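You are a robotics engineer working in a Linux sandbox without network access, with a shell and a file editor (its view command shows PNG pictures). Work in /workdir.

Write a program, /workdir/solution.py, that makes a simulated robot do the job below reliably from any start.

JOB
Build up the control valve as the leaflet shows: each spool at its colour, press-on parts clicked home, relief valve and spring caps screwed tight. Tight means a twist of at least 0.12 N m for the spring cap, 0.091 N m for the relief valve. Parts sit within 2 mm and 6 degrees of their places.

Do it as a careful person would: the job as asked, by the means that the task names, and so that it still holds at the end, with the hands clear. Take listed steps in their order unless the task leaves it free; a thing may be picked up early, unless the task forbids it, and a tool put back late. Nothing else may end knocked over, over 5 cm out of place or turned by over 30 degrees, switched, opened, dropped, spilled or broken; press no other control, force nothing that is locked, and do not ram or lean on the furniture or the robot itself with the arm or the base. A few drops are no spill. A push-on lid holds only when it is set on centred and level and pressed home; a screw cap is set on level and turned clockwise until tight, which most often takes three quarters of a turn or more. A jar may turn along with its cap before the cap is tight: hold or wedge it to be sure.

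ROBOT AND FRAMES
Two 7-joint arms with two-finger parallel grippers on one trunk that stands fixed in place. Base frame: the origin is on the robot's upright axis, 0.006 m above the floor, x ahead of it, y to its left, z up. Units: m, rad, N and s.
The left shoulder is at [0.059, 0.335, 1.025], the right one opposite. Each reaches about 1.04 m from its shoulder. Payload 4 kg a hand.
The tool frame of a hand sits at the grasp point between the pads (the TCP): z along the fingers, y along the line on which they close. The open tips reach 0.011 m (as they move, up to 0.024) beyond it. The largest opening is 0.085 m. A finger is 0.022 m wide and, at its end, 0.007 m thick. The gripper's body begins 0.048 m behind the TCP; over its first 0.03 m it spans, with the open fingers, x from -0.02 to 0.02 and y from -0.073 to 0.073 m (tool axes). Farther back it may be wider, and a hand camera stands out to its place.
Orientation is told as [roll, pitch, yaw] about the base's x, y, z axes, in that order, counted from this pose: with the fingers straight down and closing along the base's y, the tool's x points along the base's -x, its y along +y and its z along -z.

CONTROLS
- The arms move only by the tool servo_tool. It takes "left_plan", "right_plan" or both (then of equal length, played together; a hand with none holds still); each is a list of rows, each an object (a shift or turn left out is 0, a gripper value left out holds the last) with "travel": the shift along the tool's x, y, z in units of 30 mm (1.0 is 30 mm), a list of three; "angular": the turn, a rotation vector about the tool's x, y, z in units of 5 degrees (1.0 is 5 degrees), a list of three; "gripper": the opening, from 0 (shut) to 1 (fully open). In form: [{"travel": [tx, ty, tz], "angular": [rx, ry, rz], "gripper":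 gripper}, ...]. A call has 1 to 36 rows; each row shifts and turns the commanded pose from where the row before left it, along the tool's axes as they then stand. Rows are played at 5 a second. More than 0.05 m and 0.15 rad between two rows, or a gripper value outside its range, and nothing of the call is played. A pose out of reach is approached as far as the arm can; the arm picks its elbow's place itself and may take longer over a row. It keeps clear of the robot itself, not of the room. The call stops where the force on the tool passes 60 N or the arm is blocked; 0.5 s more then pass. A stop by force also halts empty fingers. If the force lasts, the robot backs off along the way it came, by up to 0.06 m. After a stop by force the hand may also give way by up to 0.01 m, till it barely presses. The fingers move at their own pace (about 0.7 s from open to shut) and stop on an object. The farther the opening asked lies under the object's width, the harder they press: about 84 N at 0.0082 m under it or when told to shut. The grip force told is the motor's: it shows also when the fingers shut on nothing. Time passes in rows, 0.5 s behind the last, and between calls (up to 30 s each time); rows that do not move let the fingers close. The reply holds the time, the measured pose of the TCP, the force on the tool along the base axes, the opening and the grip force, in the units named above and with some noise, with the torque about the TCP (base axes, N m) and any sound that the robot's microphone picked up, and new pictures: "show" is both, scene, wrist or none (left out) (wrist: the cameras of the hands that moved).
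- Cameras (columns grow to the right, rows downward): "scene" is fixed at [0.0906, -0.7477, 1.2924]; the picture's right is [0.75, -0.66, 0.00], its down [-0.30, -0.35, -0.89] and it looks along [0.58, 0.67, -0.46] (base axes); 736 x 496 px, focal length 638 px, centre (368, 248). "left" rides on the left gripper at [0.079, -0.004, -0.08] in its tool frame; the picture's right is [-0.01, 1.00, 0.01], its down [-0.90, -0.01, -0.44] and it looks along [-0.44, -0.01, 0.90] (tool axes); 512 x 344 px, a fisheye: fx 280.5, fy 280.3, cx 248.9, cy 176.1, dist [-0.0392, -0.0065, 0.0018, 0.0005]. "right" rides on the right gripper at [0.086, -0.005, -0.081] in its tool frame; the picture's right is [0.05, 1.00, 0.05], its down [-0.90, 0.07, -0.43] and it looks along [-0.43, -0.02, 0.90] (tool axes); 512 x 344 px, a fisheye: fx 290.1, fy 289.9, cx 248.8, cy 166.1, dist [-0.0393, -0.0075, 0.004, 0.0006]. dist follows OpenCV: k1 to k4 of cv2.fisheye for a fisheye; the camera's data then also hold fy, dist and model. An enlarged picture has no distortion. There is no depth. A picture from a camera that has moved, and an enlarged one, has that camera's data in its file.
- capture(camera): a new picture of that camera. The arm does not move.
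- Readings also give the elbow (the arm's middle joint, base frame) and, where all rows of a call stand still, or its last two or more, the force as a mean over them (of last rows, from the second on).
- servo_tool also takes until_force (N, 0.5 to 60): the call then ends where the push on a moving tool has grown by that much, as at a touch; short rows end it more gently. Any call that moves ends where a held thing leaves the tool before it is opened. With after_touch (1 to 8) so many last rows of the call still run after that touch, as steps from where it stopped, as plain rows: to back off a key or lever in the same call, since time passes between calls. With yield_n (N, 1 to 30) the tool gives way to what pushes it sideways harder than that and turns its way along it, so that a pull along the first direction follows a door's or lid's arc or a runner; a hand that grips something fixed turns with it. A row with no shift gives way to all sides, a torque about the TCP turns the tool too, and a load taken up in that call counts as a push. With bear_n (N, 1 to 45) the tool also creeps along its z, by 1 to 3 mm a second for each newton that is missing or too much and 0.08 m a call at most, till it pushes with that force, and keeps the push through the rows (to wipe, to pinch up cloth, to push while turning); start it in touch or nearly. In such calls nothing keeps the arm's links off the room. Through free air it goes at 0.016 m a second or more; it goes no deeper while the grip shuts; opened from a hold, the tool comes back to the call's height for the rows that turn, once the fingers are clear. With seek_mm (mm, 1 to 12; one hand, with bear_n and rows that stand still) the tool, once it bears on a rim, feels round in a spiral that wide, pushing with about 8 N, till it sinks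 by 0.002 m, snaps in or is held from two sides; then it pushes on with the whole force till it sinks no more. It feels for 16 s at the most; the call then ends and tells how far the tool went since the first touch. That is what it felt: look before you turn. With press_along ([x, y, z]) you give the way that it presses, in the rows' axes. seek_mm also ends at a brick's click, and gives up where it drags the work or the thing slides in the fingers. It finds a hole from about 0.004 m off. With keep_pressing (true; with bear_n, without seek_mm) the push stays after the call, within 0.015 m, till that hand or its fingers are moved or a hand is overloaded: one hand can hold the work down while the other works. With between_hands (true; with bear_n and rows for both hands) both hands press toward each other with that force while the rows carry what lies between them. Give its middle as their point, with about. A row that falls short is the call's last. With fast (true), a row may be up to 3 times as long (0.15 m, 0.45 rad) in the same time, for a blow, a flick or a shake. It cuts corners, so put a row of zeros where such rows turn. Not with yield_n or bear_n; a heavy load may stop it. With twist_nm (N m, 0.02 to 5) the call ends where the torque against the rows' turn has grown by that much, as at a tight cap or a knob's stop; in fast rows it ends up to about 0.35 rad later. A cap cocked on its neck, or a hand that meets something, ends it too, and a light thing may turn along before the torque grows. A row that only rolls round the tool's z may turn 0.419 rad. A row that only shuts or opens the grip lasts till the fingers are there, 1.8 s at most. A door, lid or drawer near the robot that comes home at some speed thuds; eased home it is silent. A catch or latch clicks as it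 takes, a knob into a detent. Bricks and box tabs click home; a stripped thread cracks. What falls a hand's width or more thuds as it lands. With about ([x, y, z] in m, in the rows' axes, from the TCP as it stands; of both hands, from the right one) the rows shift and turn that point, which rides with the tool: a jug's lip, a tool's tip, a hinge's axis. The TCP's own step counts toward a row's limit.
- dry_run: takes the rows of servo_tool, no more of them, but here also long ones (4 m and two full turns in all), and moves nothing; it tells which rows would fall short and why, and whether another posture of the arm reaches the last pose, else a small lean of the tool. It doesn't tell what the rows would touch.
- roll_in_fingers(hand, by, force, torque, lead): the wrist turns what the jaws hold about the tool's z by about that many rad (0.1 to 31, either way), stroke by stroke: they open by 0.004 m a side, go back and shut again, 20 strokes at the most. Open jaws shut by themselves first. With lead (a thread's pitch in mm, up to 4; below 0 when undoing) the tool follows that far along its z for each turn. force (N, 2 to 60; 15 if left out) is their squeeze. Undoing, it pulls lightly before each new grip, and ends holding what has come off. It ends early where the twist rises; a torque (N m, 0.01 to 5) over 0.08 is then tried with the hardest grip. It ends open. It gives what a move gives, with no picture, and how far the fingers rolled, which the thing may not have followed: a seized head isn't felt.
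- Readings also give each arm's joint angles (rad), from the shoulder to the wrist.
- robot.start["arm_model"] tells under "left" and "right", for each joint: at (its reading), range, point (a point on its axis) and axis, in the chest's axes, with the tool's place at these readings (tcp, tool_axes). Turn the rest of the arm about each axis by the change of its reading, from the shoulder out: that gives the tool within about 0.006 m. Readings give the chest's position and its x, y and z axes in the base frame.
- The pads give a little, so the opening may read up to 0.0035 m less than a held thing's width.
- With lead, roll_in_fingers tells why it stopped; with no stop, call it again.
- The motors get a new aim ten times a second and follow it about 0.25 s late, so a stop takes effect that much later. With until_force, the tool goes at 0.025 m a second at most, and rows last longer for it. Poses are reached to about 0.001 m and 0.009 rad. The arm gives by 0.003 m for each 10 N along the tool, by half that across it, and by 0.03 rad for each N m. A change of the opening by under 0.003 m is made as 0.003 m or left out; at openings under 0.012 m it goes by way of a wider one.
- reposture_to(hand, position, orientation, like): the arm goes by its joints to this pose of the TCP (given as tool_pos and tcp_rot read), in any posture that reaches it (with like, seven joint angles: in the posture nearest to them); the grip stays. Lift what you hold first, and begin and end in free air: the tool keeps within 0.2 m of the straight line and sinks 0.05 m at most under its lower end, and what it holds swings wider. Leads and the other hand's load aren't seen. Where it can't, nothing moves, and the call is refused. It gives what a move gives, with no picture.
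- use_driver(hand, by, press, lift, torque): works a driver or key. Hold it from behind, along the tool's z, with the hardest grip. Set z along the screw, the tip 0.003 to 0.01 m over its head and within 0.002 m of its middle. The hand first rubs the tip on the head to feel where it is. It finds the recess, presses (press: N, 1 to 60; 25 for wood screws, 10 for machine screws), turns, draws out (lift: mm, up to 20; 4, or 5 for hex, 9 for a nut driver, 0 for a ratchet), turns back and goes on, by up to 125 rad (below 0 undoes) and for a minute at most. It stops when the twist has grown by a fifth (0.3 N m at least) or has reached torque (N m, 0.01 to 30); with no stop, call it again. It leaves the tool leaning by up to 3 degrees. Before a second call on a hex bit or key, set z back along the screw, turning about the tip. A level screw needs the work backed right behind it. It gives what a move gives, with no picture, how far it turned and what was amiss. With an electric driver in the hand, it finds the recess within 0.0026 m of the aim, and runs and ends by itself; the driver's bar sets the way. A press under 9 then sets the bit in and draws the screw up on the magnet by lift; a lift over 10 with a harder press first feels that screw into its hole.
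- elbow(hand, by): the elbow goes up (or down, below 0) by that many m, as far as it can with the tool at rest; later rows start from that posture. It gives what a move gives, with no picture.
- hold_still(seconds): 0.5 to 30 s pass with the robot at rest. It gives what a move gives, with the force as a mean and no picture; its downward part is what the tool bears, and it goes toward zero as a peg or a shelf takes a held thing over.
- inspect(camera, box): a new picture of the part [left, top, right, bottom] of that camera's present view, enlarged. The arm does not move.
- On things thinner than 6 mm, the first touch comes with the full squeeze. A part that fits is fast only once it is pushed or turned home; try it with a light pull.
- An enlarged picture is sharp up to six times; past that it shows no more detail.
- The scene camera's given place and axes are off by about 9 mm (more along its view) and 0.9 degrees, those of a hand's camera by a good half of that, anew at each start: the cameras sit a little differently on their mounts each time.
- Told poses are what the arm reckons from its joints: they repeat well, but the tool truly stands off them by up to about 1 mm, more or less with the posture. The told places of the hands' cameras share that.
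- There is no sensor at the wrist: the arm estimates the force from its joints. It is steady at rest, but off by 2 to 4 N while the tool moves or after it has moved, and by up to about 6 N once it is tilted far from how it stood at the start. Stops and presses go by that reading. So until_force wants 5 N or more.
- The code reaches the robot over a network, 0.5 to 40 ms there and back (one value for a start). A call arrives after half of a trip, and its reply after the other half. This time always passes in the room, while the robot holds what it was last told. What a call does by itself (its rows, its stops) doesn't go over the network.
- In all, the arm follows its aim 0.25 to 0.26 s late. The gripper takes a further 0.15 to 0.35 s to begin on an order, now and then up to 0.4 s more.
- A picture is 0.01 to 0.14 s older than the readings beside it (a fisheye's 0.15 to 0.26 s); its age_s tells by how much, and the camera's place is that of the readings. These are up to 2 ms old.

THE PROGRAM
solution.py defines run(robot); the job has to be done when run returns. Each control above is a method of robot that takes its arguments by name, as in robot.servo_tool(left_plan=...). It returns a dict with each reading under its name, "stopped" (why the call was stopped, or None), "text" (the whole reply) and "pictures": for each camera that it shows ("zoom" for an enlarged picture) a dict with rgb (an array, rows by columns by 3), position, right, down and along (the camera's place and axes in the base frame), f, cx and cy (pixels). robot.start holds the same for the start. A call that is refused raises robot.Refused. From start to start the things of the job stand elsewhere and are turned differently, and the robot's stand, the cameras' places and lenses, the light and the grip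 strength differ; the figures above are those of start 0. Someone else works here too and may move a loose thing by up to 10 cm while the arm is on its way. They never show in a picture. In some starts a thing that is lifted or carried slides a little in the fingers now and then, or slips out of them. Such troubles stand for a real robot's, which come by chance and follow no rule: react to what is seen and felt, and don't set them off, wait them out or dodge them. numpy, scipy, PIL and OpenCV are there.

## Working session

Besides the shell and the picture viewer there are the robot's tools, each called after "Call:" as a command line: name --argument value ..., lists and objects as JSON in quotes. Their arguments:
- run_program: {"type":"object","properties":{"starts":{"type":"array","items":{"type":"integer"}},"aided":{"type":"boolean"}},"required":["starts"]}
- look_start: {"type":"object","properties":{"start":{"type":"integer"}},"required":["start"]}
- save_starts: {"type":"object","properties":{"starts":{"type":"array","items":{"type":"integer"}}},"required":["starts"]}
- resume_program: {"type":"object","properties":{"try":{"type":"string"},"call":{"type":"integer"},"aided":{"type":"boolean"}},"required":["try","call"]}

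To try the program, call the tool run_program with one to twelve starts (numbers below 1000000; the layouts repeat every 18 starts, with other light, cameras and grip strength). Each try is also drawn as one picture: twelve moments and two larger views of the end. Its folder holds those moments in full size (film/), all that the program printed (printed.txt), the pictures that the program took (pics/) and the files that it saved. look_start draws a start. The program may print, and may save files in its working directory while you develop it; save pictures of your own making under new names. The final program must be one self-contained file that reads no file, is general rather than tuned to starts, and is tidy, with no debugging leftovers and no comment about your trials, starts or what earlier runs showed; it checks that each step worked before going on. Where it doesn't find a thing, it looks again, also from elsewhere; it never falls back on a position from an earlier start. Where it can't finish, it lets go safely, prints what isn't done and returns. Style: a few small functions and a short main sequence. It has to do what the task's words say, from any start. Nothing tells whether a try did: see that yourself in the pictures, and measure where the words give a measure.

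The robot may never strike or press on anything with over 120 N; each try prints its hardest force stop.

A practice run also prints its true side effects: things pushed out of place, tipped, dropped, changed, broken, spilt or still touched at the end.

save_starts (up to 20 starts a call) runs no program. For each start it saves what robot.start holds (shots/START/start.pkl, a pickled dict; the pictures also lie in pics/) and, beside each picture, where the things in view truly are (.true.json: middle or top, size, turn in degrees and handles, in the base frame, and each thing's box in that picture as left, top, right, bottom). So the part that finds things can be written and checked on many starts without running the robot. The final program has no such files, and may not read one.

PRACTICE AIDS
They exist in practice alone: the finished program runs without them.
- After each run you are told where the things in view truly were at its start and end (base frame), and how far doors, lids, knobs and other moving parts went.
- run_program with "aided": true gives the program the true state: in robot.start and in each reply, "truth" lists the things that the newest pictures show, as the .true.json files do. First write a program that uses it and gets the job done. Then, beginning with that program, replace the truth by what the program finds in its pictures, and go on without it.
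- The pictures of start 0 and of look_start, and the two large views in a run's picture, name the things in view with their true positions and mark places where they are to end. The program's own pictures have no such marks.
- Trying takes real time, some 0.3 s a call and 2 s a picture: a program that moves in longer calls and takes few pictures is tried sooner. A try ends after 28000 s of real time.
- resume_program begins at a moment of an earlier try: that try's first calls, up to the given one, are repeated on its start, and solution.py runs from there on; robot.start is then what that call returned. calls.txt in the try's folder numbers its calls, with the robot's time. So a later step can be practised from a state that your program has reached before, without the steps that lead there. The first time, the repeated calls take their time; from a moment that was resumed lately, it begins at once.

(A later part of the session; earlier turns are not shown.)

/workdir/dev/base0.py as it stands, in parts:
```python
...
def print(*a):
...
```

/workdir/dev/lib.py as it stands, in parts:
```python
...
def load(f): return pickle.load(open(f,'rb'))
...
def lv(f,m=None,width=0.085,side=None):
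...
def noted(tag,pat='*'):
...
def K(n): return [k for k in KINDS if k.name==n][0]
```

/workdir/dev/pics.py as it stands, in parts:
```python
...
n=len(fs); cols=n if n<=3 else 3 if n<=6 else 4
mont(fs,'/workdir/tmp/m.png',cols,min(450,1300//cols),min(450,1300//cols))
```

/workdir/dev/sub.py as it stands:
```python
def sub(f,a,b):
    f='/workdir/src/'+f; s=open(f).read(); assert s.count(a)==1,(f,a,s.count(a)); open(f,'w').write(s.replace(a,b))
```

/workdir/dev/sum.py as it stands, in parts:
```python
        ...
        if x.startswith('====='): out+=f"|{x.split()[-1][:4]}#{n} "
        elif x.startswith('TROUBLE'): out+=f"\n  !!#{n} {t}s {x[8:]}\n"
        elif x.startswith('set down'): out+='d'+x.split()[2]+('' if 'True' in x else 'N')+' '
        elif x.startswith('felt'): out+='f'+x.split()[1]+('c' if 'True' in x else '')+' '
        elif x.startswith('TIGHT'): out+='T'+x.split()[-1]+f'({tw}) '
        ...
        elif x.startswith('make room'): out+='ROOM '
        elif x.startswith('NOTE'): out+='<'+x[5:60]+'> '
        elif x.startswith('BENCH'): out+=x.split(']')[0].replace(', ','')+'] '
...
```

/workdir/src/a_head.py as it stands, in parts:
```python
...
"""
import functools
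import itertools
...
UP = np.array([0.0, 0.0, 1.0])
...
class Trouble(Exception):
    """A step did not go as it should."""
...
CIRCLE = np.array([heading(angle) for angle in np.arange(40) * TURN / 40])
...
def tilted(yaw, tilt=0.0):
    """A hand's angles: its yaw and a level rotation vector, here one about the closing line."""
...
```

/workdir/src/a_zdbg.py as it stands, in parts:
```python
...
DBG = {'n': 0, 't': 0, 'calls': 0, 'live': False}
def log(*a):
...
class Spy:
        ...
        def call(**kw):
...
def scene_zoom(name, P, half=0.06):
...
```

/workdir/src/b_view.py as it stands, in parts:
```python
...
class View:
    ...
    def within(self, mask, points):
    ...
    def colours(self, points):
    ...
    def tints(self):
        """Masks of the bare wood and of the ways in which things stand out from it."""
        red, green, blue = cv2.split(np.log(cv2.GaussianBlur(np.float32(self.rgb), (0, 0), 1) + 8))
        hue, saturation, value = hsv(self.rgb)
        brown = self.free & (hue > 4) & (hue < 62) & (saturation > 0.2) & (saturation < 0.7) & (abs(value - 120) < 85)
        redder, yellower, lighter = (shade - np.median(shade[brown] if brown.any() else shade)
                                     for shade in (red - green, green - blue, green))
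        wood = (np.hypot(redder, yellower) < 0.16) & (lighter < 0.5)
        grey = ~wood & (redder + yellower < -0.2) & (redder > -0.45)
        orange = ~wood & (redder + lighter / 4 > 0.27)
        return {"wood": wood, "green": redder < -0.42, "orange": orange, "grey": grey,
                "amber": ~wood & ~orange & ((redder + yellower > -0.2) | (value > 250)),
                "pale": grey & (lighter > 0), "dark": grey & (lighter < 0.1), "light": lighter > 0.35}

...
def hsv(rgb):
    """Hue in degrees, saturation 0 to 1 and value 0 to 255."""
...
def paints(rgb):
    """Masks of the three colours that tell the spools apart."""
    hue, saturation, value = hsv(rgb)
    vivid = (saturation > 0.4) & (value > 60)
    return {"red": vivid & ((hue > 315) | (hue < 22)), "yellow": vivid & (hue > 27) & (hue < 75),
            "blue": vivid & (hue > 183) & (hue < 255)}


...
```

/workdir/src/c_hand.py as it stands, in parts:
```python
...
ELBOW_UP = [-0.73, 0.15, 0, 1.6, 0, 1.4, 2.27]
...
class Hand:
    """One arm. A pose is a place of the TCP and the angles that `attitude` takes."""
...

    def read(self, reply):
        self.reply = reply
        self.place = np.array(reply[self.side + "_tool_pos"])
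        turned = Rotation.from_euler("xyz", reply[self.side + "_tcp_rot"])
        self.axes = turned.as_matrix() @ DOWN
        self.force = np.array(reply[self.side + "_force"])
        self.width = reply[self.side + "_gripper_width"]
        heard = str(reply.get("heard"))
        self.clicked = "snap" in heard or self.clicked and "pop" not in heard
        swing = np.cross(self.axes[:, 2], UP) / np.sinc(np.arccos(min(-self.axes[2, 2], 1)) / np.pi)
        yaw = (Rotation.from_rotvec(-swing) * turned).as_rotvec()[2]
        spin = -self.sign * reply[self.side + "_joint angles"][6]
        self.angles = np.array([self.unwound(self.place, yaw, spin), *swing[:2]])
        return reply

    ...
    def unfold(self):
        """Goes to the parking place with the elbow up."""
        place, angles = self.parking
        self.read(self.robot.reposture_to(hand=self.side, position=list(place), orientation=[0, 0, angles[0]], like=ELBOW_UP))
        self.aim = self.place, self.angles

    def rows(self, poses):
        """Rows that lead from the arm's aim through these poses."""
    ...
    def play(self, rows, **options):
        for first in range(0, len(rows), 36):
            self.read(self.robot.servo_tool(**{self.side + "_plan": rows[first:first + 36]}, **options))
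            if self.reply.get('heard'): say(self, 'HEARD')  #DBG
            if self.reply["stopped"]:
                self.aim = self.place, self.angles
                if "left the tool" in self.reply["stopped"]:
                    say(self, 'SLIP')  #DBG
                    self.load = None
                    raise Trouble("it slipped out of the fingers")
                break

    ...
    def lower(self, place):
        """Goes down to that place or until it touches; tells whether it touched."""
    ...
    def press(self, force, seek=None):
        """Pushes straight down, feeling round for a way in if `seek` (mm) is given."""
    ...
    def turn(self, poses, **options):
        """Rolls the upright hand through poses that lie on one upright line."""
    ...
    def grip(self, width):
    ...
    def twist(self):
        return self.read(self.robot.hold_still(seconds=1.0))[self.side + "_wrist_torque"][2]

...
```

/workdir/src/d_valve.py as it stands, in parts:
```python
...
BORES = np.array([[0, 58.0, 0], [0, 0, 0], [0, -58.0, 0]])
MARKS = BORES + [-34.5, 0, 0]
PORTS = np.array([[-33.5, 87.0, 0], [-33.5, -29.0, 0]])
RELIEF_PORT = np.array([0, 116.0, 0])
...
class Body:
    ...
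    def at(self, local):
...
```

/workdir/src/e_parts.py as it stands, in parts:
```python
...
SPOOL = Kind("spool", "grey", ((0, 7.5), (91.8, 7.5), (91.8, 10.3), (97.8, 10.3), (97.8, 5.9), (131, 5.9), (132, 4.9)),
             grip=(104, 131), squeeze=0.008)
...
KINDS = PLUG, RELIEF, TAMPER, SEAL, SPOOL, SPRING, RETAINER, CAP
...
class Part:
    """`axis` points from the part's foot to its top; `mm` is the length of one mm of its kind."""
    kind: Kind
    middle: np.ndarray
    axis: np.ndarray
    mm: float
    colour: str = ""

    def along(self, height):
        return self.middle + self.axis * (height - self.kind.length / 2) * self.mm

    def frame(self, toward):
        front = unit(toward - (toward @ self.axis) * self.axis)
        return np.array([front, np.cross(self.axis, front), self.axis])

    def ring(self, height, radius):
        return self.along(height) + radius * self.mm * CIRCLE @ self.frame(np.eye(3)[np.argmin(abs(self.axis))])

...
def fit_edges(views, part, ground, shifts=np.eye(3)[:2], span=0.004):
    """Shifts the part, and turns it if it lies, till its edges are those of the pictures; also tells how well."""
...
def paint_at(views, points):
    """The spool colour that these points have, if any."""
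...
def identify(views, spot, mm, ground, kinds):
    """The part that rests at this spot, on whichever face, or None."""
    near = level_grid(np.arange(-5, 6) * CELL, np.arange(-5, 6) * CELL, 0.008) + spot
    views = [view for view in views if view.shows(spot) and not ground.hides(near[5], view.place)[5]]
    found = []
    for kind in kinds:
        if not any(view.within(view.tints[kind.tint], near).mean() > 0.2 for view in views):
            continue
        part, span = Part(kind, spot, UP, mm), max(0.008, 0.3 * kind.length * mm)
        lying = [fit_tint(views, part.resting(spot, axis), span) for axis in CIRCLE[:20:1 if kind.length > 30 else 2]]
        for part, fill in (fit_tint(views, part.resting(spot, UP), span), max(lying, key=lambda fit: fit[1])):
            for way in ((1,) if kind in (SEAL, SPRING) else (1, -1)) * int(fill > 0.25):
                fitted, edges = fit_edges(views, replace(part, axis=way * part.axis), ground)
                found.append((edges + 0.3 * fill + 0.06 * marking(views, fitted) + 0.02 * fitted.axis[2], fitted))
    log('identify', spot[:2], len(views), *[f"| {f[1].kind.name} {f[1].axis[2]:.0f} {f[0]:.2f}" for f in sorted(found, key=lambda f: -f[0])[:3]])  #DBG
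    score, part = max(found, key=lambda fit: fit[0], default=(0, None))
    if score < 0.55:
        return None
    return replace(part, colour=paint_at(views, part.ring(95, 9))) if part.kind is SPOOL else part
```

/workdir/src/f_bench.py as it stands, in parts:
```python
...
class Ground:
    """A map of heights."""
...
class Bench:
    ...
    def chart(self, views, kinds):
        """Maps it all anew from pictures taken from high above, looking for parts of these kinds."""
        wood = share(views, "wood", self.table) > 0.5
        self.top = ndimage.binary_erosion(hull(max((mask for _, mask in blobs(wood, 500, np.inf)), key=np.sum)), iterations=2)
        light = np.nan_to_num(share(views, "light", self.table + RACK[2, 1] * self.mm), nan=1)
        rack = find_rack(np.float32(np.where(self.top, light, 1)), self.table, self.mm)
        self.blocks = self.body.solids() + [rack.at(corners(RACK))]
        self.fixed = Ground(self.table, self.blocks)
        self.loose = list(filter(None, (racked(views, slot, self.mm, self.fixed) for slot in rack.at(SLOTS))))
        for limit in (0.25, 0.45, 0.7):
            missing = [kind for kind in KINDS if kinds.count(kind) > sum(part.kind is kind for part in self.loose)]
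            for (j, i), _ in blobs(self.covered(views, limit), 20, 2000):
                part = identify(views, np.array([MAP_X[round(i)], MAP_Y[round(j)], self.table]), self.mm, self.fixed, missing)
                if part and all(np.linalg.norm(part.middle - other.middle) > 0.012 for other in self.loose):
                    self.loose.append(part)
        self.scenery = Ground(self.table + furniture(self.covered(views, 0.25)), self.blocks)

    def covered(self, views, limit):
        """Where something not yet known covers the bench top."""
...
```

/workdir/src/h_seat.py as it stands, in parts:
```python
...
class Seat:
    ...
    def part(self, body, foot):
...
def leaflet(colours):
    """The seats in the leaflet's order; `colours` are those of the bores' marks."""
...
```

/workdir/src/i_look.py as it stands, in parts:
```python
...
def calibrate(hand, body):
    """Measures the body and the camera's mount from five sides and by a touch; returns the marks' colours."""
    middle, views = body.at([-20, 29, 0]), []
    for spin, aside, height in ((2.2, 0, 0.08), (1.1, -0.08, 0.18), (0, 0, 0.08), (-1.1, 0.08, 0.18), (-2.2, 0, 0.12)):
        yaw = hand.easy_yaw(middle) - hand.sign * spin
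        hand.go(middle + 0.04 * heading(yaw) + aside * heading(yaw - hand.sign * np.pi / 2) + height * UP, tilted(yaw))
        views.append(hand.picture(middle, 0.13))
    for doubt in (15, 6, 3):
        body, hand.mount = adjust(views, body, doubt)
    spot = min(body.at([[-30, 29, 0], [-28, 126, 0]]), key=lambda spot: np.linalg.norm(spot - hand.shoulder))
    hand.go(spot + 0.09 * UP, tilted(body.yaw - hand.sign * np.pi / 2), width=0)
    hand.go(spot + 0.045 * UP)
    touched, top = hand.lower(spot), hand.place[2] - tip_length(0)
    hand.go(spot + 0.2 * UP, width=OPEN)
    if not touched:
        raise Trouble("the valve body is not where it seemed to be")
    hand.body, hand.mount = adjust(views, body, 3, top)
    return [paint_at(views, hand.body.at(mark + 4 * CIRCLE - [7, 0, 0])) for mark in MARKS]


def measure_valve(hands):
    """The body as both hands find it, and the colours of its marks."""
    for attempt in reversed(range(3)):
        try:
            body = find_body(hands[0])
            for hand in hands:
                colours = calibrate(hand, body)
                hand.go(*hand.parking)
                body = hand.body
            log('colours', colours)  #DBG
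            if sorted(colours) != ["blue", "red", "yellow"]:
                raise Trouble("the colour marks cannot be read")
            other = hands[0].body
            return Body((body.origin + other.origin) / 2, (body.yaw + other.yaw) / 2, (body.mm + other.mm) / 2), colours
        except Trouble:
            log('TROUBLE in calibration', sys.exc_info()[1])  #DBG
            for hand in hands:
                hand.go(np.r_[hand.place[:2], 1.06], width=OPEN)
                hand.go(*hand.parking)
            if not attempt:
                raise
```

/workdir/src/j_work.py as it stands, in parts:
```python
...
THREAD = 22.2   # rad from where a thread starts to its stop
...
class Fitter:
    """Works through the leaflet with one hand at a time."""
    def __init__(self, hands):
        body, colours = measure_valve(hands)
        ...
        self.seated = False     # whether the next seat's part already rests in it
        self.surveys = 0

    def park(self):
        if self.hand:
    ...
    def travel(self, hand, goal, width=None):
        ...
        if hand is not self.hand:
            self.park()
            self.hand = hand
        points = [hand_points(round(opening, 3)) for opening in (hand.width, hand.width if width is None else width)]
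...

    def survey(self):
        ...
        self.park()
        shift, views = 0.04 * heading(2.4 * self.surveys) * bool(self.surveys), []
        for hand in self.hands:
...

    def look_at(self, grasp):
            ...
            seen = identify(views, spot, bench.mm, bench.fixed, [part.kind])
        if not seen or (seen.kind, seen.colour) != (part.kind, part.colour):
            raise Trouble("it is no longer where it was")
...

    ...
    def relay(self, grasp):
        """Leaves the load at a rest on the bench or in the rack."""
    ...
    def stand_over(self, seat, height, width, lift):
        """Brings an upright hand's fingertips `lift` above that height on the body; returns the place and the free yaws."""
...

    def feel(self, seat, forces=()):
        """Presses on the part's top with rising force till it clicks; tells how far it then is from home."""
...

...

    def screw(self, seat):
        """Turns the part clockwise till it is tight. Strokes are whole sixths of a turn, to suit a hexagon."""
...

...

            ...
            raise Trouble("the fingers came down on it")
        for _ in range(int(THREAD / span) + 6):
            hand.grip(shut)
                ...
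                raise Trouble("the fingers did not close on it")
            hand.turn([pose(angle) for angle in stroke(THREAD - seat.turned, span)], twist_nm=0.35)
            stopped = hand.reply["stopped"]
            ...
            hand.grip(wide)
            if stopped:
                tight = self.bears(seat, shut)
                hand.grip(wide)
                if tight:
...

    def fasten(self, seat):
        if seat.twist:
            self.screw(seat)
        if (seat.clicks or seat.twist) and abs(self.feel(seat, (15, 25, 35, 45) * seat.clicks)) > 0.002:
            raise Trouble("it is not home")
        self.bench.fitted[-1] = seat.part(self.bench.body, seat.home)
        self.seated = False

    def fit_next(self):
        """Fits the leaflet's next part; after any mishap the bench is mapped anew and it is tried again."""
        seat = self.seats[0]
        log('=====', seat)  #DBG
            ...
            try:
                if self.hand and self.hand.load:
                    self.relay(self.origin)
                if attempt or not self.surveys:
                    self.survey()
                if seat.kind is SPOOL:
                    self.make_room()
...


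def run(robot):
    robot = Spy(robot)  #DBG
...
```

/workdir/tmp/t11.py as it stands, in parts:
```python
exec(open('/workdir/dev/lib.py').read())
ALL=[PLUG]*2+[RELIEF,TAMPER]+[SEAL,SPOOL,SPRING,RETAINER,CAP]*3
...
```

```bash
cd /workdir && python3 - <<'EOF'
exec(open('/workdir/dev/sub.py').read())
sub('b_view.py','(hue < 62) & (saturation > 0.2) & (saturation < 0.7) & (abs(value - 120) < 85)','(hue < 66) & (saturation > 0.2) & (saturation < 0.88) & (abs(value - 120) < 95)')
sub('b_view.py','''        orange = ~wood & (redder + lighter / 4 > 0.27)
        return {"wood": wood, "green": redder < -0.42, "orange": orange, "grey": grey,
                "amber": ~wood & ~orange & ((redder + yellower > -0.2) | (value > 250)),''','''        glow = redder + lighter / 4
        return {"wood": wood, "green": redder < -0.42, "orange": ~wood & (glow > 0.26), "grey": grey,
                "amber": ~wood & (glow < 0.34) & ((redder + yellower > -0.2) | (value > 250)),''')
sub('b_view.py','(hue < 22)), "yellow": vivid & (hue > 27)','(hue < 28)), "yellow": vivid & (hue > 28)')
sub('i_look.py','''    return [paint_at(views, hand.body.at(mark + 4 * CIRCLE - [7, 0, 0])) for mark in MARKS]
''','''    patches = hand.body.at(MARKS[:, None] + 4 * CIRCLE - [7, 0, 0])
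    hues = hsv(np.median([view.colours(patches) for view in views], (0, 2)))[0]
    return [("red", "yellow", "blue")[rank] for rank in np.argsort(np.argsort((hues + 60) % 360))]
''')
sub('i_look.py','''            if sorted(colours) != ["blue", "red", "yellow"]:
                raise Trouble("the colour marks cannot be read")
''','')
sub('e_parts.py','''    colour: str = ""

    def along''','''    colour: str = ""
    likeness: float = 1.0

    def along''')
sub('e_parts.py','''    return replace(part, colour=paint_at(views, part.ring(95, 9))) if part.kind is SPOOL else part''','''    return replace(part, likeness=score, colour=paint_at(views, part.ring(95, 9)) if part.kind is SPOOL else "")''')
sub('f_bench.py','''                    self.loose.append(part)
''','''                    self.loose.append(part)
            best = sorted(self.loose, key=lambda part: -part.likeness)
            self.loose = [part for kind in KINDS for part in [part for part in best if part.kind is kind][:kinds.count(kind)]]
''')
sub('j_work.py','''        if not seen or (seen.kind''','''            fitted, edges = fit_edges(views, part, bench.fixed)
            seen = fitted if not seen and edges > 0.38 else seen
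        if not seen or (seen.kind''')
s=open('src/j_work.py').read()
a=s.index('    def feel(self'); b=s.index('    def screw(')
s=s[:a]+'''    def feel(self, seat, forces):
        """Presses on the part's top with rising force till it clicks; tells how far it then is from home."""
        clicked = self.hand and self.hand.clicked
        place, _ = self.stand_over(seat, seat.home + seat.kind.length, 0, 0.015)
        hand = self.hand
        hand.clicked = clicked
        hand.lower(place - 0.006 * UP)
        for force in forces:
            if not hand.clicked:
                hand.press(force)
        log(f'felt {(hand.place[2] - place[2]) * 1000:.1f} clicked', hand.clicked)  #DBG
        hand.clicked = False
        return hand.place[2] - place[2]

    def bears(self, twist, shut):
        """Whether the part, gripped anew and turned by small steps, bears this twist."""
        hand = self.hand
        place, (yaw, _, _) = hand.aim
        hand.turn([(place, tilted(yaw + back)) for back in (0.1, 0.1, 0.1, 0.06, 0.04, 0.02, 0)])
        idle = hand.twist()
        hand.grip(shut)
        for step in np.cumsum(np.linspace(0.025, 0.1, 5)):
            hand.turn([(place, tilted(yaw - step))])
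            first = hand.reply[hand.side + "_wrist_torque"][2] - idle  #DBG
            borne = hand.twist() - idle
            log(f'wring {step:.2f} went {yaw - hand.angles[0]:.3f} twist {borne:.2f} first {first:.2f} idle {idle}')  #DBG
            if borne > twist:
                return True
        return False

'''+s[b:]
s=s.replace('''twist_nm=0.35)''','''twist_nm=0.4)''')
s=s.replace('''            if stopped:
                tight = self.bears(seat, shut)
''','''            if stopped or seat.turned > THREAD + 1:
                tight = self.bears(seat.twist + (0.5 if seat.turned < THREAD + 1 else 0.25), shut)
''')
s=s.replace("range(int(THREAD / span) + 6)","range(int(THREAD / span) + 9)")
a=s.index('    def fasten(self'); b=s.index('    def fit_next(')
s=s[:a]+'''    def fasten(self, seat):
        """Screws or presses the part home, and does so again if it seems to stand proud."""
        for leeway in (0.001, 0.002):
            if seat.twist:
                self.screw(seat)
            if not (seat.clicks or seat.twist) or abs(self.feel(seat, (15, 25, 35, 45) * seat.clicks)) < leeway:
                self.bench.fitted[-1], self.seated = seat.part(self.bench.body, seat.home), False
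                return
        raise Trouble("it is not home")

'''+s[b:]
open('src/j_work.py','w').write(s)
EOF
cat > tmp/t18.py <<'EOF'
exec(open('/workdir/dev/lib.py').read())
L=[]; log=lambda *a: L.append(' '.join(map(str,a)))
S={}
for f,n in noted('look',sys.argv[1] if sys.argv[1:] else '*'):
    p=Part(K(n[1]),n[2],n[3],n[4]); 
    if p.middle[2]>n[5]+0.05: continue
    v=lv(f); G=Ground(n[5],load(os.path.dirname(f)+'/bench0.pkl')['blocks'])
    q=identify([v],np.r_[p.middle[:2],n[5]],n[4],G,[p.kind]); e=fit_edges([v],p,G)[1]; e0=fit_edges([v],replace(p,middle=p.middle+0.035*v.axes[:,1]),G)[1]
    S.setdefault(n[1],[]).append((q.likeness if q else 0,e,e0))
    if not q or q.axis@p.axis<0.9: print(f,L[-1],e)
for k,s in S.items(): print(k,len(s),np.min(s,0),np.max(s,0))
EOF
dev/build.sh; python3 tmp/t18.py & python3 tmp/t11.py | cut -c1-200 > tmp/o11.txt; wait; grep -v "^   \[" tmp/o11.txt; grep -o "^   \[[^]]*\]" tmp/o11.txt | cut -c1-60
```

```text
/workdir/runs/025_start2/c0343.pkl identify [ 0.7536 -0.1046] 1 0.38486390762655315
/workdir/runs/025_start2/c0366.pkl identify [ 0.7538 -0.1049] 1 0.3869135639523578
/workdir/runs/025_start2/c0389.pkl identify [ 0.7538 -0.1046] 1 0.3838057764734118
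/workdir/runs/025_start2/c0412.pkl identify [ 0.7539 -0.1047] 1 0.3884199717565599
/workdir/runs/025_start2/c0435.pkl identify [ 0.7538 -0.1046] 1 0.39179323280350703
/workdir/runs/025_start2/c0458.pkl identify [ 0.7539 -0.1047] 1 0.3805834287466405
port plug 6 [0.7118 0.3918 0.0326] [0.8159 0.4959 0.066 ]
tamper cap 3 [0.7758 0.4558 0.0399] [0.7877 0.4677 0.0423]
seal 10 [0.7447 0.5264 0.0319] [0.7763 0.5568 0.0907]
spring 9 [0.6842 0.4005 0.0336] [0.8204 0.5304 0.0531]
retainer 15 [0.     0.3546 0.0324] [0.8461 0.5261 0.1129]
spring cap 16 [0.7553 0.4456 0.0996] [0.8501 0.5325 0.2301]
== 1_start0 19 [2, 1, 1, 3, 3, 3, 3, 3] time 7.7
== 1_start1 19 [2, 1, 1, 3, 3, 3, 3, 3] time 7.2
== _start10 19 [2, 1, 1, 3, 3, 3, 3, 3] time 5.9
== _start11 19 [2, 1, 1, 3, 3, 3, 3, 3] time 6.9
== _start12 19 [2, 1, 1, 3, 3, 3, 3, 3] time 5.7
== 1_start2 19 [2, 1, 1, 3, 3, 3, 3, 3] time 7.7
== 1_start3 19 [2, 1, 1, 3, 3, 3, 3, 3] time 6.1
== 1_start7 19 [2, 1, 1, 3, 3, 3, 3, 3] time 5.8
== 1_start8 19 [2, 1, 1, 3, 3, 3, 3, 3] time 6.6
== 0_start6 19 [2, 1, 1, 3, 3, 3, 3, 3] time 6.1
   [0.43, 0.69, 0.69, 0.72, 0.72, 0.73, 0.73, 0.74, 0.76, 0.
   [0.37, 0.67, 0.71, 0.72, 0.72, 0.74, 0.76, 0.76, 0.79, 0.
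   [0.71, 0.74, 0.75, 0.76, 0.77, 0.77, 0.77, 0.78, 0.78, 0.
   [0.51, 0.63, 0.69, 0.75, 0.79, 0.79, 0.8, 0.81, 0.84, 0.8
   [0.42, 0.71, 0.73, 0.75, 0.79, 0.81, 0.81, 0.81, 0.81, 0.
   [0.2, 0.2, 0.33, 0.35, 0.53, 0.53, 0.71, 0.72, 0.73, 0.74
   [0.41, 0.64, 0.69, 0.7, 0.74, 0.78, 0.79, 0.79, 0.8, 0.8,
   [0.69, 0.73, 0.75, 0.76, 0.79, 0.8, 0.81, 0.82, 0.82, 0.8
   [0.46, 0.75, 0.75, 0.76, 0.76, 0.78, 0.79, 0.8, 0.81, 0.8
   [0.66, 0.68, 0.71, 0.74, 0.77, 0.78, 0.79, 0.79, 0.79, 0.
```

```bash
cd /workdir && sed -i 's/edges > 0.38/edges > 0.31/' src/j_work.py && python3 - <<'EOF'
exec(open('/workdir/dev/lib.py').read())
f='runs/025_start2/c0343.pkl'; n=load(f)['note']; v=lv(f); p=Part(K(n[1]),n[2],n[3],n[4])
print(v.rgb.shape,np.median(v.colours(p.ring(12,4)),0),np.median(v.rgb.reshape(-1,3),0), {k:round(v.within(m,p.ring(12,4)).mean(),2) for k,m in v.tints.items()})
print(v.rgb[::80,::80].reshape(-1,3)[:12].tolist())
cv2.imwrite('tmp/m.png',cv2.resize(np.hstack([v.rgb[...,::-1]]+[np.uint8(v.tints[k])[...,None].repeat(3,2)*255 for k in ('wood','amber')]),None,fx=0.6,fy=0.6))
EOF
```

```text
(512, 512, 3) [97.1084 74.1138 36.7119] [78. 67. 37.] {'wood': np.float64(1.0), 'green': np.float64(0.0), 'orange': np.float64(0.0), 'grey': np.float64(0.0), 'amber': np.float64(0.0), 'pale': np.float64(0.0), 'dark': np.float64(0.0), 'light': np.float64(0.0)}
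[[87, 75, 40], [89, 74, 43], [87, 75, 40], [89, 76, 44], [87, 73, 41], [84, 70, 39], [91, 78, 46], [83, 72, 44], [79, 70, 44], [83, 70, 40], [87, 76, 45], [92, 78, 44]]
```

View /workdir/tmp/m.png

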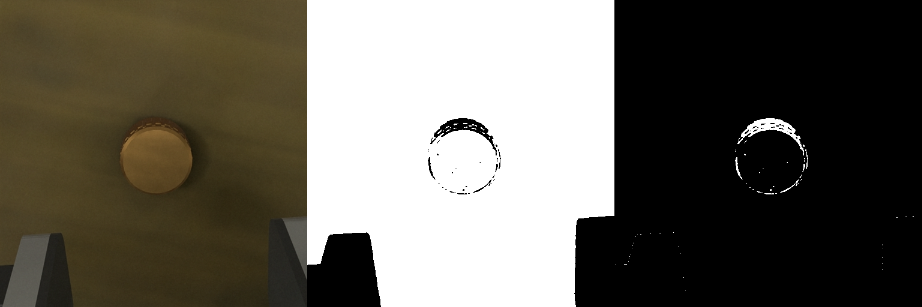

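```bash
cd /workdir && python3 - <<'EOF'
exec(open('/workdir/dev/sub.py').read())
s=open('src/j_work.py').read()
a=s.index('def run(robot)')
s=s[:a].rstrip()+'''

    def withdraw(self):
        """Puts back what is still in the fingers and takes the hand away."""
        if self.hand and self.hand.load:
            self.relay(self.origin)
        self.park()


def run(robot):
    robot = Spy(robot)  #DBG
    hands = [Hand(robot, side) for side in ("right", "left")]
    fitter = None
    try:
        for hand in hands:
            hand.unfold()
        fitter = Fitter(hands)
        while fitter.seats:
            fitter.fit_next()
        print("The valve is built up.")
    except Trouble as trouble:
        print(f"Stopped: {trouble}. Not done: {', '.join(map(str, fitter.seats)) if fitter else 'all of it'}.")
    if fitter:
        with contextlib.suppress(Trouble):
            fitter.withdraw()
        verify(fitter)  #DBG
'''
open('src/j_work.py','w').write(s)
sub('j_work.py','''                if self.hand and self.hand.load:
                    self.relay(self.origin)
                if attempt or not self.surveys:
''','''                if attempt or not self.surveys:
                    self.withdraw()
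''')
sub('j_work.py','''        self.park()
        shift, views''','''        shift, views''')
sub('a_head.py','import functools','import contextlib\nimport functools')
sub('c_hand.py','''    def read(self, reply):''','''    def call(self, control, **arguments):
        try:
            return self.read(control(**arguments))
        except self.robot.Refused as refusal:
            raise Trouble(f"the robot refused a move: {refusal}") from refusal

    def read(self, reply):''')
sub('c_hand.py','self.read(self.robot.reposture_to(hand=self.side, position=list(place), orientation=[0, 0, angles[0]], like=ELBOW_UP))','self.call(self.robot.reposture_to, hand=self.side, position=list(place), orientation=[0, 0, angles[0]], like=ELBOW_UP)')
sub('c_hand.py','self.read(self.robot.servo_tool(**{self.side + "_plan": rows[first:first + 36]}, **options))','self.call(self.robot.servo_tool, **{self.side + "_plan": rows[first:first + 36]}, **options)')
sub('c_hand.py','self.read(self.robot.hold_still(seconds=1.0))','self.call(self.robot.hold_still, seconds=1.0)')
sub('a_zdbg.py','#DBG>','''def verify(f):
    b = f.bench.body; T = {}
    for w in (*BORES, RELIEF_PORT, *PORTS):
        scene_zoom('v', b.at(w + 20 * UP), 0.025)
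        T.update({(t['name'], *t['centre']): t for t in DBG.get('truth', [])})
        if not T: break
    scene_zoom('end', b.origin, 0.1)
    out = []
    for seat in leaflet(f.colours) if T else ():
        p = seat.part(b, seat.home); name = {'seal': 'spool seal', 'spring': 'centring', 'spool': seat.colour}.get(seat.kind.name, seat.kind.name)
        c = [(np.array(t['centre']) - p.middle) * 1000 for t in T.values() if name in t['name']]
        e = min(c, key=np.linalg.norm, default=np.full(3, 999)); out.append(f'{e[2]:.1f}' + ('' if np.hypot(*e[:2]) < 2 else '!'))
    log('VERIFY', *out)
#DBG>''')
sub('j_work.py','''        self.surveys = 0
''','''        self.surveys = 0
        self.colours = colours  #DBG
''')
s=open('dev/sum.py').read()
s=s.replace("        elif x.startswith('NOTE')","        elif x.startswith('VERIFY'): out+='\\n'+x.strip()\n        elif x.startswith('carried in'):\n            v=[float(a) for a in x.split('[')[1].split(']')[0].split()]\n            if sum(a*a for a in v)>9: out+=f'OFF#{n}{[round(a) for a in v]} '\n        elif x.startswith('NOTE')")
s=s.replace('''f"\\n  !!#{n} {t}s {x[8:]}\\n"''','''f"\\n  !!#{n} {x[8:]}: "''')
open('dev/sum.py','w').write(s)
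EOF
dev/build.sh
```

```text
(no output)
```

Call:
run_program --starts '[3,9,13,14,15,16]' --aided true

```text
start 3: the program ran to its end; ended at 1124 s after 548 calls; force stops 0; side effects: none; picture: runs/026_start3/film.png
truly, at the start (base frame, m): red-collared spool middle [0.733, 0.252, 0.821], turned 69.0 degrees; centring spring middle [0.637, 0.116, 0.763], turned 59.0 degrees; yellow-collared spool middle [0.758, 0.153, 0.821], turned -116.0 degrees; centring spring middle [0.536, -0.006, 0.763], turned 34.0 degrees; blue-collared spool middle [0.745, 0.202, 0.821], turned 150.0 degrees; centring spring middle [0.544, -0.418, 0.763], turned -175.0 degrees; port plug middle [0.543, -0.216, 0.761], turned -70.0 degrees; port plug middle [0.553, -0.081, 0.761], turned 37.0 degrees; relief valve middle [0.771, 0.104, 0.825], turned -35.0 degrees; tamper cap middle [0.558, -0.281, 0.76], turned 114.0 degrees; spool seal middle [0.75, -0.073, 0.755], turned 128.0 degrees; spool seal middle [0.567, 0.196, 0.755], turned 60.0 degrees; spring retainer middle [0.527, -0.158, 0.756], turned 130.0 degrees; spring retainer middle [0.502, 0.26, 0.756], turned 29.0 degrees; spring retainer middle [0.733, -0.204, 0.756], turned -62.0 degrees; spring cap middle [0.737, -0.27, 0.781], turned -135.0 degrees
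truly, at the end (base frame, m): red-collared spool middle [0.657, -0.069, 0.84], turned 53.0 degrees; centring spring middle [0.657, -0.068, 0.886], turned 68.0 degrees; yellow-collared spool middle [0.652, -0.127, 0.84], turned -131.0 degrees; centring spring middle [0.653, -0.127, 0.886], turned -12.0 degrees; blue-collared spool middle [0.648, -0.186, 0.84], turned 133.0 degrees; centring spring middle [0.648, -0.186, 0.886], turned -177.0 degrees; port plug middle [0.616, -0.154, 0.86], turned -130.0 degrees; port plug middle [0.626, -0.036, 0.86], turned 36.0 degrees; relief valve middle [0.661, -0.01, 0.854], turned -166.0 degrees; tamper cap middle [0.661, -0.01, 0.881], turned 114.0 degrees; spool seal middle [0.648, -0.186, 0.861], turned 15.0 degrees; spring retainer middle [0.648, -0.186, 0.905], turned 100.0 degrees; spring retainer middle [0.652, -0.127, 0.905], turned 29.0 degrees; spring cap middle [0.652, -0.127, 0.887], turned 94.0 degrees; spring cap middle [0.657, -0.068, 0.887], turned 49.0 degrees; spring cap middle [0.648, -0.186, 0.887], turned 64.0 degrees
The valve is built up.

start 9: the program ran to its end; ended at 1209 s after 583 calls; force stops 0; side effects: none; picture: runs/026_start9/film.png
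truly, at the start (base frame, m): blue-collared spool middle [0.706, 0.202, 0.817], turned 79.0 degrees; centring spring middle [0.65, 0.369, 0.762], turned 19.0 degrees; yellow-collared spool middle [0.708, 0.154, 0.817], turned 47.0 degrees; centring spring middle [0.547, 0.252, 0.762], turned -120.0 degrees; red-collared spool middle [0.705, 0.251, 0.817], turned -24.0 degrees; centring spring middle [0.394, -0.162, 0.762], turned -22.0 degrees; port plug middle [0.62, -0.277, 0.76], turned 158.0 degrees; port plug middle [0.48, 0.213, 0.76], turned 5.0 degrees; relief valve middle [0.709, 0.106, 0.82], turned 85.0 degrees; tamper cap middle [0.477, 0.015, 0.759], turned 87.0 degrees; spool seal middle [0.465, -0.058, 0.754], turned 171.0 degrees; spool seal middle [0.583, -0.416, 0.754], turned 133.0 degrees; spool seal middle [0.451, 0.072, 0.754], turned -31.0 degrees; spring retainer middle [0.448, 0.175, 0.755], turned -160.0 degrees; spring retainer middle [0.538, 0.108, 0.755], turned -124.0 degrees; spring retainer middle [0.539, -0.208, 0.755], turned -164.0 degrees
truly, at the end (base frame, m): blue-collared spool middle [0.612, 0.022, 0.835], turned 79.0 degrees; centring spring middle [0.612, 0.022, 0.878], turned 18.0 degrees; yellow-collared spool middle [0.604, -0.034, 0.835], turned 48.0 degrees; centring spring middle [0.603, -0.033, 0.878], turned -121.0 degrees; red-collared spool middle [0.595, -0.089, 0.835], turned -24.0 degrees; centring spring middle [0.596, -0.089, 0.878], turned -23.0 degrees; port plug middle [0.568, -0.057, 0.854], turned 81.0 degrees; port plug middle [0.584, 0.054, 0.854], turned 20.0 degrees; relief valve middle [0.62, 0.077, 0.848], turned -92.0 degrees; tamper cap middle [0.62, 0.077, 0.874], turned 72.0 degrees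; spool seal middle [0.612, 0.022, 0.855], turned 166.0 degrees; spool seal middle [0.603, -0.034, 0.855], turned 137.0 degrees; spool seal middle [0.595, -0.089, 0.855], turned -27.0 degrees; spring retainer middle [0.604, -0.034, 0.897], turned -160.0 degrees; spring retainer middle [0.612, 0.022, 0.897], turned -155.0 degrees; spring retainer middle [0.595, -0.089, 0.897], turned -165.0 degrees
relief valve: it slipped out of the fingers
The valve is built up.

start 13: the program ran to its end; ended at 1371 s after 655 calls; force stops 0; side effects: none; picture: runs/026_start13/film.png
truly, at the start (base frame, m): blue-collared spool middle [0.472, 0.23, 0.813], turned 50.0 degrees; centring spring middle [0.39, 0.253, 0.754], turned -99.0 degrees; yellow-collared spool middle [0.476, 0.281, 0.813], turned -172.0 degrees; centring spring middle [0.467, -0.317, 0.754], turned -65.0 degrees; red-collared spool middle [0.481, 0.333, 0.813], turned -105.0 degrees; centring spring middle [0.517, -0.284, 0.754], turned 114.0 degrees; port plug middle [0.475, -0.25, 0.752], turned 86.0 degrees; port plug middle [0.369, -0.072, 0.752], turned -87.0 degrees; relief valve middle [0.467, 0.178, 0.817], turned -7.0 degrees; tamper cap middle [0.422, 0.085, 0.751], turned -78.0 degrees; spool seal middle [0.709, 0.358, 0.745], turned 83.0 degrees; spool seal middle [0.407, -0.139, 0.745], turned 103.0 degrees; spool seal middle [0.408, -0.435, 0.745], turned -11.0 degrees; spring retainer middle [0.671, -0.222, 0.747], turned -144.0 degrees; spring retainer middle [0.407, 0.042, 0.747], turned 87.0 degrees; spring retainer middle [0.53, -0.539, 0.747], turned 84.0 degrees
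truly, at the end (base frame, m): blue-collared spool middle [0.559, -0.057, 0.833], turned 50.0 degrees; centring spring middle [0.56, -0.057, 0.879], turned -98.0 degrees; yellow-collared spool middle [0.563, -0.116, 0.833], turned -172.0 degrees; centring spring middle [0.565, -0.177, 0.879], turned -66.0 degrees; red-collared spool middle [0.566, -0.177, 0.833], turned -90.0 degrees; centring spring middle [0.562, -0.116, 0.879], turned 113.0 degrees; port plug middle [0.53, -0.149, 0.853], turned 8.0 degrees; port plug middle [0.523, -0.029, 0.853], turned -57.0 degrees; relief valve middle [0.556, 0.003, 0.847], turned 10.0 degrees; tamper cap middle [0.556, 0.003, 0.874], turned -77.0 degrees; spool seal middle [0.559, -0.057, 0.854], turned 179.0 degrees; spool seal middle [0.566, -0.177, 0.854], turned 120.0 degrees; spool seal middle [0.563, -0.117, 0.854], turned -14.0 degrees; spring retainer middle [0.563, -0.116, 0.899], turned -144.0 degrees; spring retainer middle [0.566, -0.177, 0.899], turned 87.0 degrees; spring retainer middle [0.559, -0.057, 0.899], turned 84.0 degrees
seal: it slipped out of the fingers
red spool: it is no longer where it was
spring cap: it slipped out of the fingers
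The valve is built up.

start 14: the program ran to its end; ended at 1131 s after 559 calls; force stops 0; side effects: none; picture: runs/026_start14/film.png
truly, at the start (base frame, m): blue-collared spool middle [0.647, 0.198, 0.801], turned 76.0 degrees; centring spring middle [0.426, -0.354, 0.746], turned 31.0 degrees; yellow-collared spool middle [0.649, 0.15, 0.801], turned -156.0 degrees; centring spring middle [0.458, -0.229, 0.746], turned 173.0 degrees; red-collared spool middle [0.65, 0.102, 0.801], turned 53.0 degrees; centring spring middle [0.422, -0.094, 0.746], turned -134.0 degrees; port plug middle [0.48, -0.018, 0.745], turned -97.0 degrees; port plug middle [0.479, -0.338, 0.745], turned -33.0 degrees; relief valve middle [0.651, 0.054, 0.805], turned 99.0 degrees; tamper cap middle [0.438, -0.443, 0.743], turned -29.0 degrees; spool seal middle [0.444, 0.251, 0.738], turned -158.0 degrees; spool seal middle [0.539, -0.474, 0.738], turned 173.0 degrees; spool seal middle [0.485, -0.179, 0.738], turned -104.0 degrees; spring retainer middle [0.533, 0.057, 0.739], turned -64.0 degrees; spring retainer middle [0.643, -0.501, 0.739], turned -126.0 degrees; spring retainer middle [0.415, -0.035, 0.739], turned -59.0 degrees
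truly, at the end (base frame, m): blue-collared spool middle [0.58, -0.134, 0.819], turned 77.0 degrees; centring spring middle [0.581, -0.19, 0.862], turned 32.0 degrees; yellow-collared spool middle [0.581, -0.189, 0.819], turned -142.0 degrees; centring spring middle [0.58, -0.135, 0.862], turned 173.0 degrees; red-collared spool middle [0.583, -0.245, 0.819], turned 53.0 degrees; centring spring middle [0.583, -0.245, 0.862], turned -148.0 degrees; port plug middle [0.551, -0.218, 0.838], turned 143.0 degrees; port plug middle [0.548, -0.107, 0.838], turned -63.0 degrees; relief valve middle [0.579, -0.078, 0.832], turned 39.0 degrees; tamper cap middle [0.579, -0.078, 0.857], turned -29.0 degrees; spool seal middle [0.582, -0.189, 0.839], turned -161.0 degrees; spool seal middle [0.583, -0.245, 0.839], turned 159.0 degrees; spool seal middle [0.581, -0.134, 0.839], turned 1.0 degrees; spring retainer middle [0.583, -0.245, 0.88], turned -64.0 degrees; spring retainer middle [0.581, -0.189, 0.88], turned -126.0 degrees; spring retainer middle [0.58, -0.134, 0.88], turned -59.0 degrees
The valve is built up.

start 15: the program ran to its end; ended at 1913 s after 1104 calls; force stops 1, the hardest at 60 N; side effects: none; picture: runs/026_start15/film.png
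truly, at the start (base frame, m): blue-collared spool middle [0.645, 0.214, 0.807], turned 112.0 degrees; centring spring middle [0.621, -0.408, 0.749], turned 69.0 degrees; yellow-collared spool middle [0.645, 0.163, 0.807], turned 64.0 degrees; centring spring middle [0.571, 0.007, 0.749], turned -125.0 degrees; red-collared spool middle [0.645, 0.113, 0.807], turned -24.0 degrees; centring spring middle [0.655, -0.031, 0.749], turned 31.0 degrees; port plug middle [0.542, -0.053, 0.747], turned 39.0 degrees; port plug middle [0.487, -0.342, 0.747], turned 164.0 degrees; relief valve middle [0.644, 0.062, 0.811], turned 13.0 degrees; tamper cap middle [0.564, -0.425, 0.746], turned -10.0 degrees; spool seal middle [0.753, -0.26, 0.741], turned -62.0 degrees; spool seal middle [0.502, -0.49, 0.741], turned -83.0 degrees; spool seal middle [0.51, -0.288, 0.741], turned -124.0 degrees; spring retainer middle [0.616, -0.348, 0.742], turned 86.0 degrees; spring retainer middle [0.466, 0.028, 0.742], turned 158.0 degrees; spring retainer middle [0.71, 0.057, 0.742], turned 1.0 degrees
truly, at the end (base frame, m): blue-collared spool middle [0.617, -0.123, 0.826], turned 127.0 degrees; centring spring middle [0.629, -0.241, 0.872], turned 83.0 degrees; yellow-collared spool middle [0.623, -0.182, 0.826], turned 65.0 degrees; centring spring middle [0.623, -0.182, 0.872], turned -128.0 degrees; red-collared spool middle [0.629, -0.24, 0.826], turned -25.0 degrees; centring spring middle [0.617, -0.122, 0.872], turned -38.0 degrees; port plug middle [0.58, -0.097, 0.846], turned -37.0 degrees; port plug middle [0.592, -0.214, 0.846], turned 104.0 degrees; relief valve middle [0.61, -0.064, 0.84], turned -31.0 degrees; tamper cap middle [0.61, -0.064, 0.867], turned -10.0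 degrees; spool seal middle [0.617, -0.123, 0.847], turned -103.0 degrees; spool seal middle [0.629, -0.24, 0.847], turned -112.0 degrees; spool seal middle [0.623, -0.181, 0.847], turned -80.0 degrees; spring retainer middle [0.629, -0.24, 0.891], turned 86.0 degrees; spring retainer middle [0.623, -0.182, 0.891], turned 156.0 degrees; spring cap middle [0.629, -0.24, 0.874], turned -132.0 degrees
seal: it slipped out of the fingers
spring cap: its thread does not take
The valve is built up.

start 16: the program ran to its end; ended at 1252 s after 611 calls; force stops 0; side effects: none; picture: runs/026_start16/film.png
truly, at the start (base frame, m): blue-collared spool middle [0.686, 0.253, 0.809], turned -177.0 degrees; centring spring middle [0.534, -0.24, 0.754], turned 162.0 degrees; yellow-collared spool middle [0.681, 0.157, 0.809], turned -18.0 degrees; centring spring middle [0.509, 0.062, 0.754], turned 162.0 degrees; red-collared spool middle [0.683, 0.205, 0.809], turned 166.0 degrees; centring spring middle [0.555, 0.326, 0.754], turned 69.0 degrees; port plug middle [0.62, -0.314, 0.753], turned 15.0 degrees; port plug middle [0.436, -0.466, 0.753], turned -164.0 degrees; relief valve middle [0.679, 0.109, 0.813], turned -44.0 degrees; tamper cap middle [0.558, -0.029, 0.752], turned 152.0 degrees; spool seal middle [0.623, -0.386, 0.747], turned -139.0 degrees; spool seal middle [0.684, -0.216, 0.747], turned -115.0 degrees; spool seal middle [0.723, -0.287, 0.747], turned -122.0 degrees; spring retainer middle [0.482, 0.185, 0.748], turned -107.0 degrees; spring retainer middle [0.533, 0.147, 0.748], turned 69.0 degrees; spring retainer middle [0.496, -0.296, 0.748], turned 145.0 degrees
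truly, at the end (base frame, m): blue-collared spool middle [0.635, -0.081, 0.828], turned -177.0 degrees; centring spring middle [0.632, -0.136, 0.871], turned 161.0 degrees; yellow-collared spool middle [0.632, -0.136, 0.828], turned -19.0 degrees; centring spring middle [0.63, -0.192, 0.871], turned 144.0 degrees; red-collared spool middle [0.629, -0.192, 0.828], turned -179.0 degrees; centring spring middle [0.635, -0.081, 0.871], turned 100.0 degrees; port plug middle [0.599, -0.163, 0.846], turned -45.0 degrees; port plug middle [0.604, -0.051, 0.846], turned 166.0 degrees; relief valve middle [0.638, -0.025, 0.841], turned -141.0 degrees; tamper cap middle [0.638, -0.025, 0.866], turned -178.0 degrees; spool seal middle [0.629, -0.192, 0.848], turned -141.0 degrees; spring retainer middle [0.632, -0.136, 0.889], turned -107.0 degrees; spring retainer middle [0.635, -0.081, 0.889], turned 54.0 degrees; spring retainer middle [0.629, -0.192, 0.889], turned 145.0 degrees; spring cap middle [0.635, -0.081, 0.873], turned 110.0 degrees; spring cap middle [0.629, -0.192, 0.873], turned -52.0 degrees
The valve is built up.
```

```bash
cd /workdir; python3 dev/sum.py runs/026_*
```

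```text
## runs/026_start13
|plug#36 BENCH [21133333] d0.5 f0.4c |plug#73 d0.4 f0.2c |valv#92 d-0.8 T19.5(0.96) f-0.5 |cap#138 SEEK d-0.5 f0.4c |seal#158 d-3.0 f-0.0c |seal#177 OFF#187[4, -1, 0] d-2.8 f0.1c |seal#196 HEARD#206: thud stoppe HEARD#206: thud stoppe 
  !!#206 seal it slipped out of the fingers: BENCH [00013333] d-2.8 f-0.2c |spoo#245 
  !!#250 red spool it is no longer where it was: BENCH [00003333] d0.1 |spoo#283 d0.1 |spoo#296 d0.2 |spri#309 d0.5 |spri#324 d1.4 |spri#337 d0.6 |reta#350 d0.8 f0.5c |reta#367 d0.8 f0.6c |reta#384 d-2.4 f0.5c |cap#401 d0.2 
  !!#423 spring cap it slipped out of the fingers: BENCH [00000003] d-1.8 T19.7(0.87) f-0.3 |cap#512 d1.4 d-0.8 T19.6(0.76) f-0.0 |cap#579 d0.8 SEEK d1.2 T19.7(0.72) f-0.0 
VERIFY 0.7 0.7 -0.2 0.3 -0.0 -0.0 -0.0 0.5 0.5 0.5 0.3 0.3 0.3 0.5 0.5 0.5 999.0! 999.0! 999.0! END 1371s
## runs/026_start14
|plug#38 BENCH [21133333] d0.3 f0.2c |plug#73 d0.5 f0.1c |valv#90 d-0.3 T19.5(1.16) f-0.3 |cap#162 d0.4 f-0.1c |seal#182 d-1.1 f0.1c |seal#201 d-1.7 f-0.2c |seal#220 d-2.2 f-0.1c |spoo#241 d-0.4 |spoo#256 d0.3 |spoo#271 SEEK d0.1 |spri#286 d0.6 |spri#301 d0.5 |spri#314 d0.5 |reta#327 d0.6 f0.2c |reta#346 d0.7 f-0.1c |reta#365 d0.7 f-0.0c |cap#384 d-1.4 T19.5(1.21) f0.0 |cap#433 d-0.1 T19.4(1.50) f-0.2 |cap#485 d-0.1 d-0.3 T19.5(0.90) f0.1 
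VERIFY 0.7 0.7 -0.7 -0.2 0.0 0.0 0.0 -0.1 -0.1 -0.1 0.2 0.2 0.2 -0.1 -0.1 -0.1 999.0! 999.0! 999.0! END 1131s
## runs/026_start15
|plug#37 BENCH [21133333] d0.1 f-0.0c |plug#72 d-0.7 f0.3c |valv#91 d-1.0 T21.5(0.60) f-0.4 |cap#231 d0.3 f-0.5c |seal#249 d-3.1 f-0.5c |seal#267 d-2.0 f0.5c |seal#283 
  !!#289 seal it slipped out of the fingers: BENCH [00013333] OFF#319[5, 0, 1] d0.4 f-0.4c |spoo#328 d2.0 |spoo#341 d1.4 |spoo#354 d-0.1 |spri#369 d0.2 |spri#384 d-0.5 |spri#397 d0.7 |reta#410 d0.2 f-0.2c |reta#428 d0.4 f-0.2c |reta#447 d-1.1 f-0.2c |cap#469 OFF#482[-5, 1, 4] d-2.0 
  !!#686 spring cap its thread does not take: BENCH [00000002] T22.0(0.63) f-0.5 |cap#747 d-0.6 T22.5(0.64) f-0.5 |cap#925 d0.1 d-0.4 T21.5(0.64) f-0.5 
VERIFY 0.2 0.2 -0.8 -0.0 -0.5 -0.5 -0.5 -0.3 -0.3 -0.3 0.1 0.1 0.1 -0.4 -0.4 -0.4 999.0! 999.0! 999.0! END 1912s
## runs/026_start16
|plug#37 BENCH [21133333] d-1.1 f0.3c |plug#71 d0.4 f-0.0c |valv#88 d-0.2 T21.9(0.68) f-0.1 |cap#158 d0.3 f-0.2c |seal#180 d-2.6 f0.1c |seal#200 d-1.8 f-0.1c |seal#218 d-0.8 f-0.1c |spoo#236 SEEK d0.4 |spoo#253 SEEK d0.2 |spoo#268 d0.1 |spri#281 d0.3 |spri#296 d0.3 |spri#309 d0.6 |reta#324 d-0.8 f0.7c |reta#342 d-0.6 f0.7c |reta#358 d-0.8 f0.6c |cap#374 d0.2 T21.9(0.65) f-0.1 |cap#429 d-1.1 d0.2 T21.9(0.73) f0.1 |cap#515 d0.3 SEEK d1.4 T21.8(0.65) f0.2 
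VERIFY 0.2 0.2 -0.1 0.2 0.6 0.6 0.6 0.5 0.5 0.5 0.6 0.6 0.6 0.2 0.2 0.2 999.0! 999.0! 999.0! END 1252s
## runs/026_start3
|plug#38 BENCH [21133333] d0.6 f0.0c |plug#75 d0.3 f0.0c |valv#94 d0.2 T22.2(0.69) f-0.0 |cap#164 d0.3 f-0.0c |seal#183 d-2.5 f0.1c |seal#200 d-2.2 f-0.3c |seal#218 d-2.5 f0.2c |spoo#234 d0.3 |spoo#249 d0.3 |spoo#262 d-0.2 |spri#275 d0.2 |spri#290 d-0.2 |spri#303 d-0.5 |reta#316 d0.2 f0.3c |reta#335 d0.3 f0.4c |reta#353 d1.1 f0.2c |cap#371 d0.1 T22.2(0.87) f-0.4 |cap#423 d0.6 T22.2(0.86) f-0.3 |cap#475 d-0.3 d0.3 T22.2(0.91) f-0.3 
VERIFY 0.5 0.5 -0.5 0.4 -0.2 -0.2 -0.2! -0.1 -0.1 -0.1 0.6 0.6 0.6 0.2 0.2 0.2 -0.6 -0.6! -0.6! END 1124s
## runs/026_start9
|plug#36 BENCH [21133333] d-0.6 f-0.1c |plug#70 d-0.8 f0.1c |valv#88 
  !!#96 relief valve it slipped out of the fingers: BENCH [01133333] d-1.4 T17.3(1.03) f0.1 |cap#166 d0.0 f-0.2c |seal#183 d-2.3 f-0.3c |seal#203 d-2.4 f-0.4c |seal#221 d-2.9 f-0.7c |spoo#241 d0.1 |spoo#254 d-0.1 |spoo#267 d-0.0 |spri#280 d1.5 |spri#295 d0.1 |spri#310 d1.2 |reta#323 d1.1 f-0.4c |reta#343 d1.3 f-0.3c |reta#361 d2.1 f-0.1c |cap#378 d0.5 OFF#402[4, 1, -2] d-0.4 T17.1(1.29) f-0.3 |cap#445 d0.5 d-1.0 T17.1(0.86) f-0.3 |cap#508 d0.6 d-2.2 T17.1(1.20) f-0.2 
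VERIFY 0.7 0.7 -0.6 0.7 0.1 0.1 0.1 0.0 0.0 0.0 0.1 0.1 0.1 0.8 0.8 0.8 999.0! 999.0! 999.0! END 1208s
```

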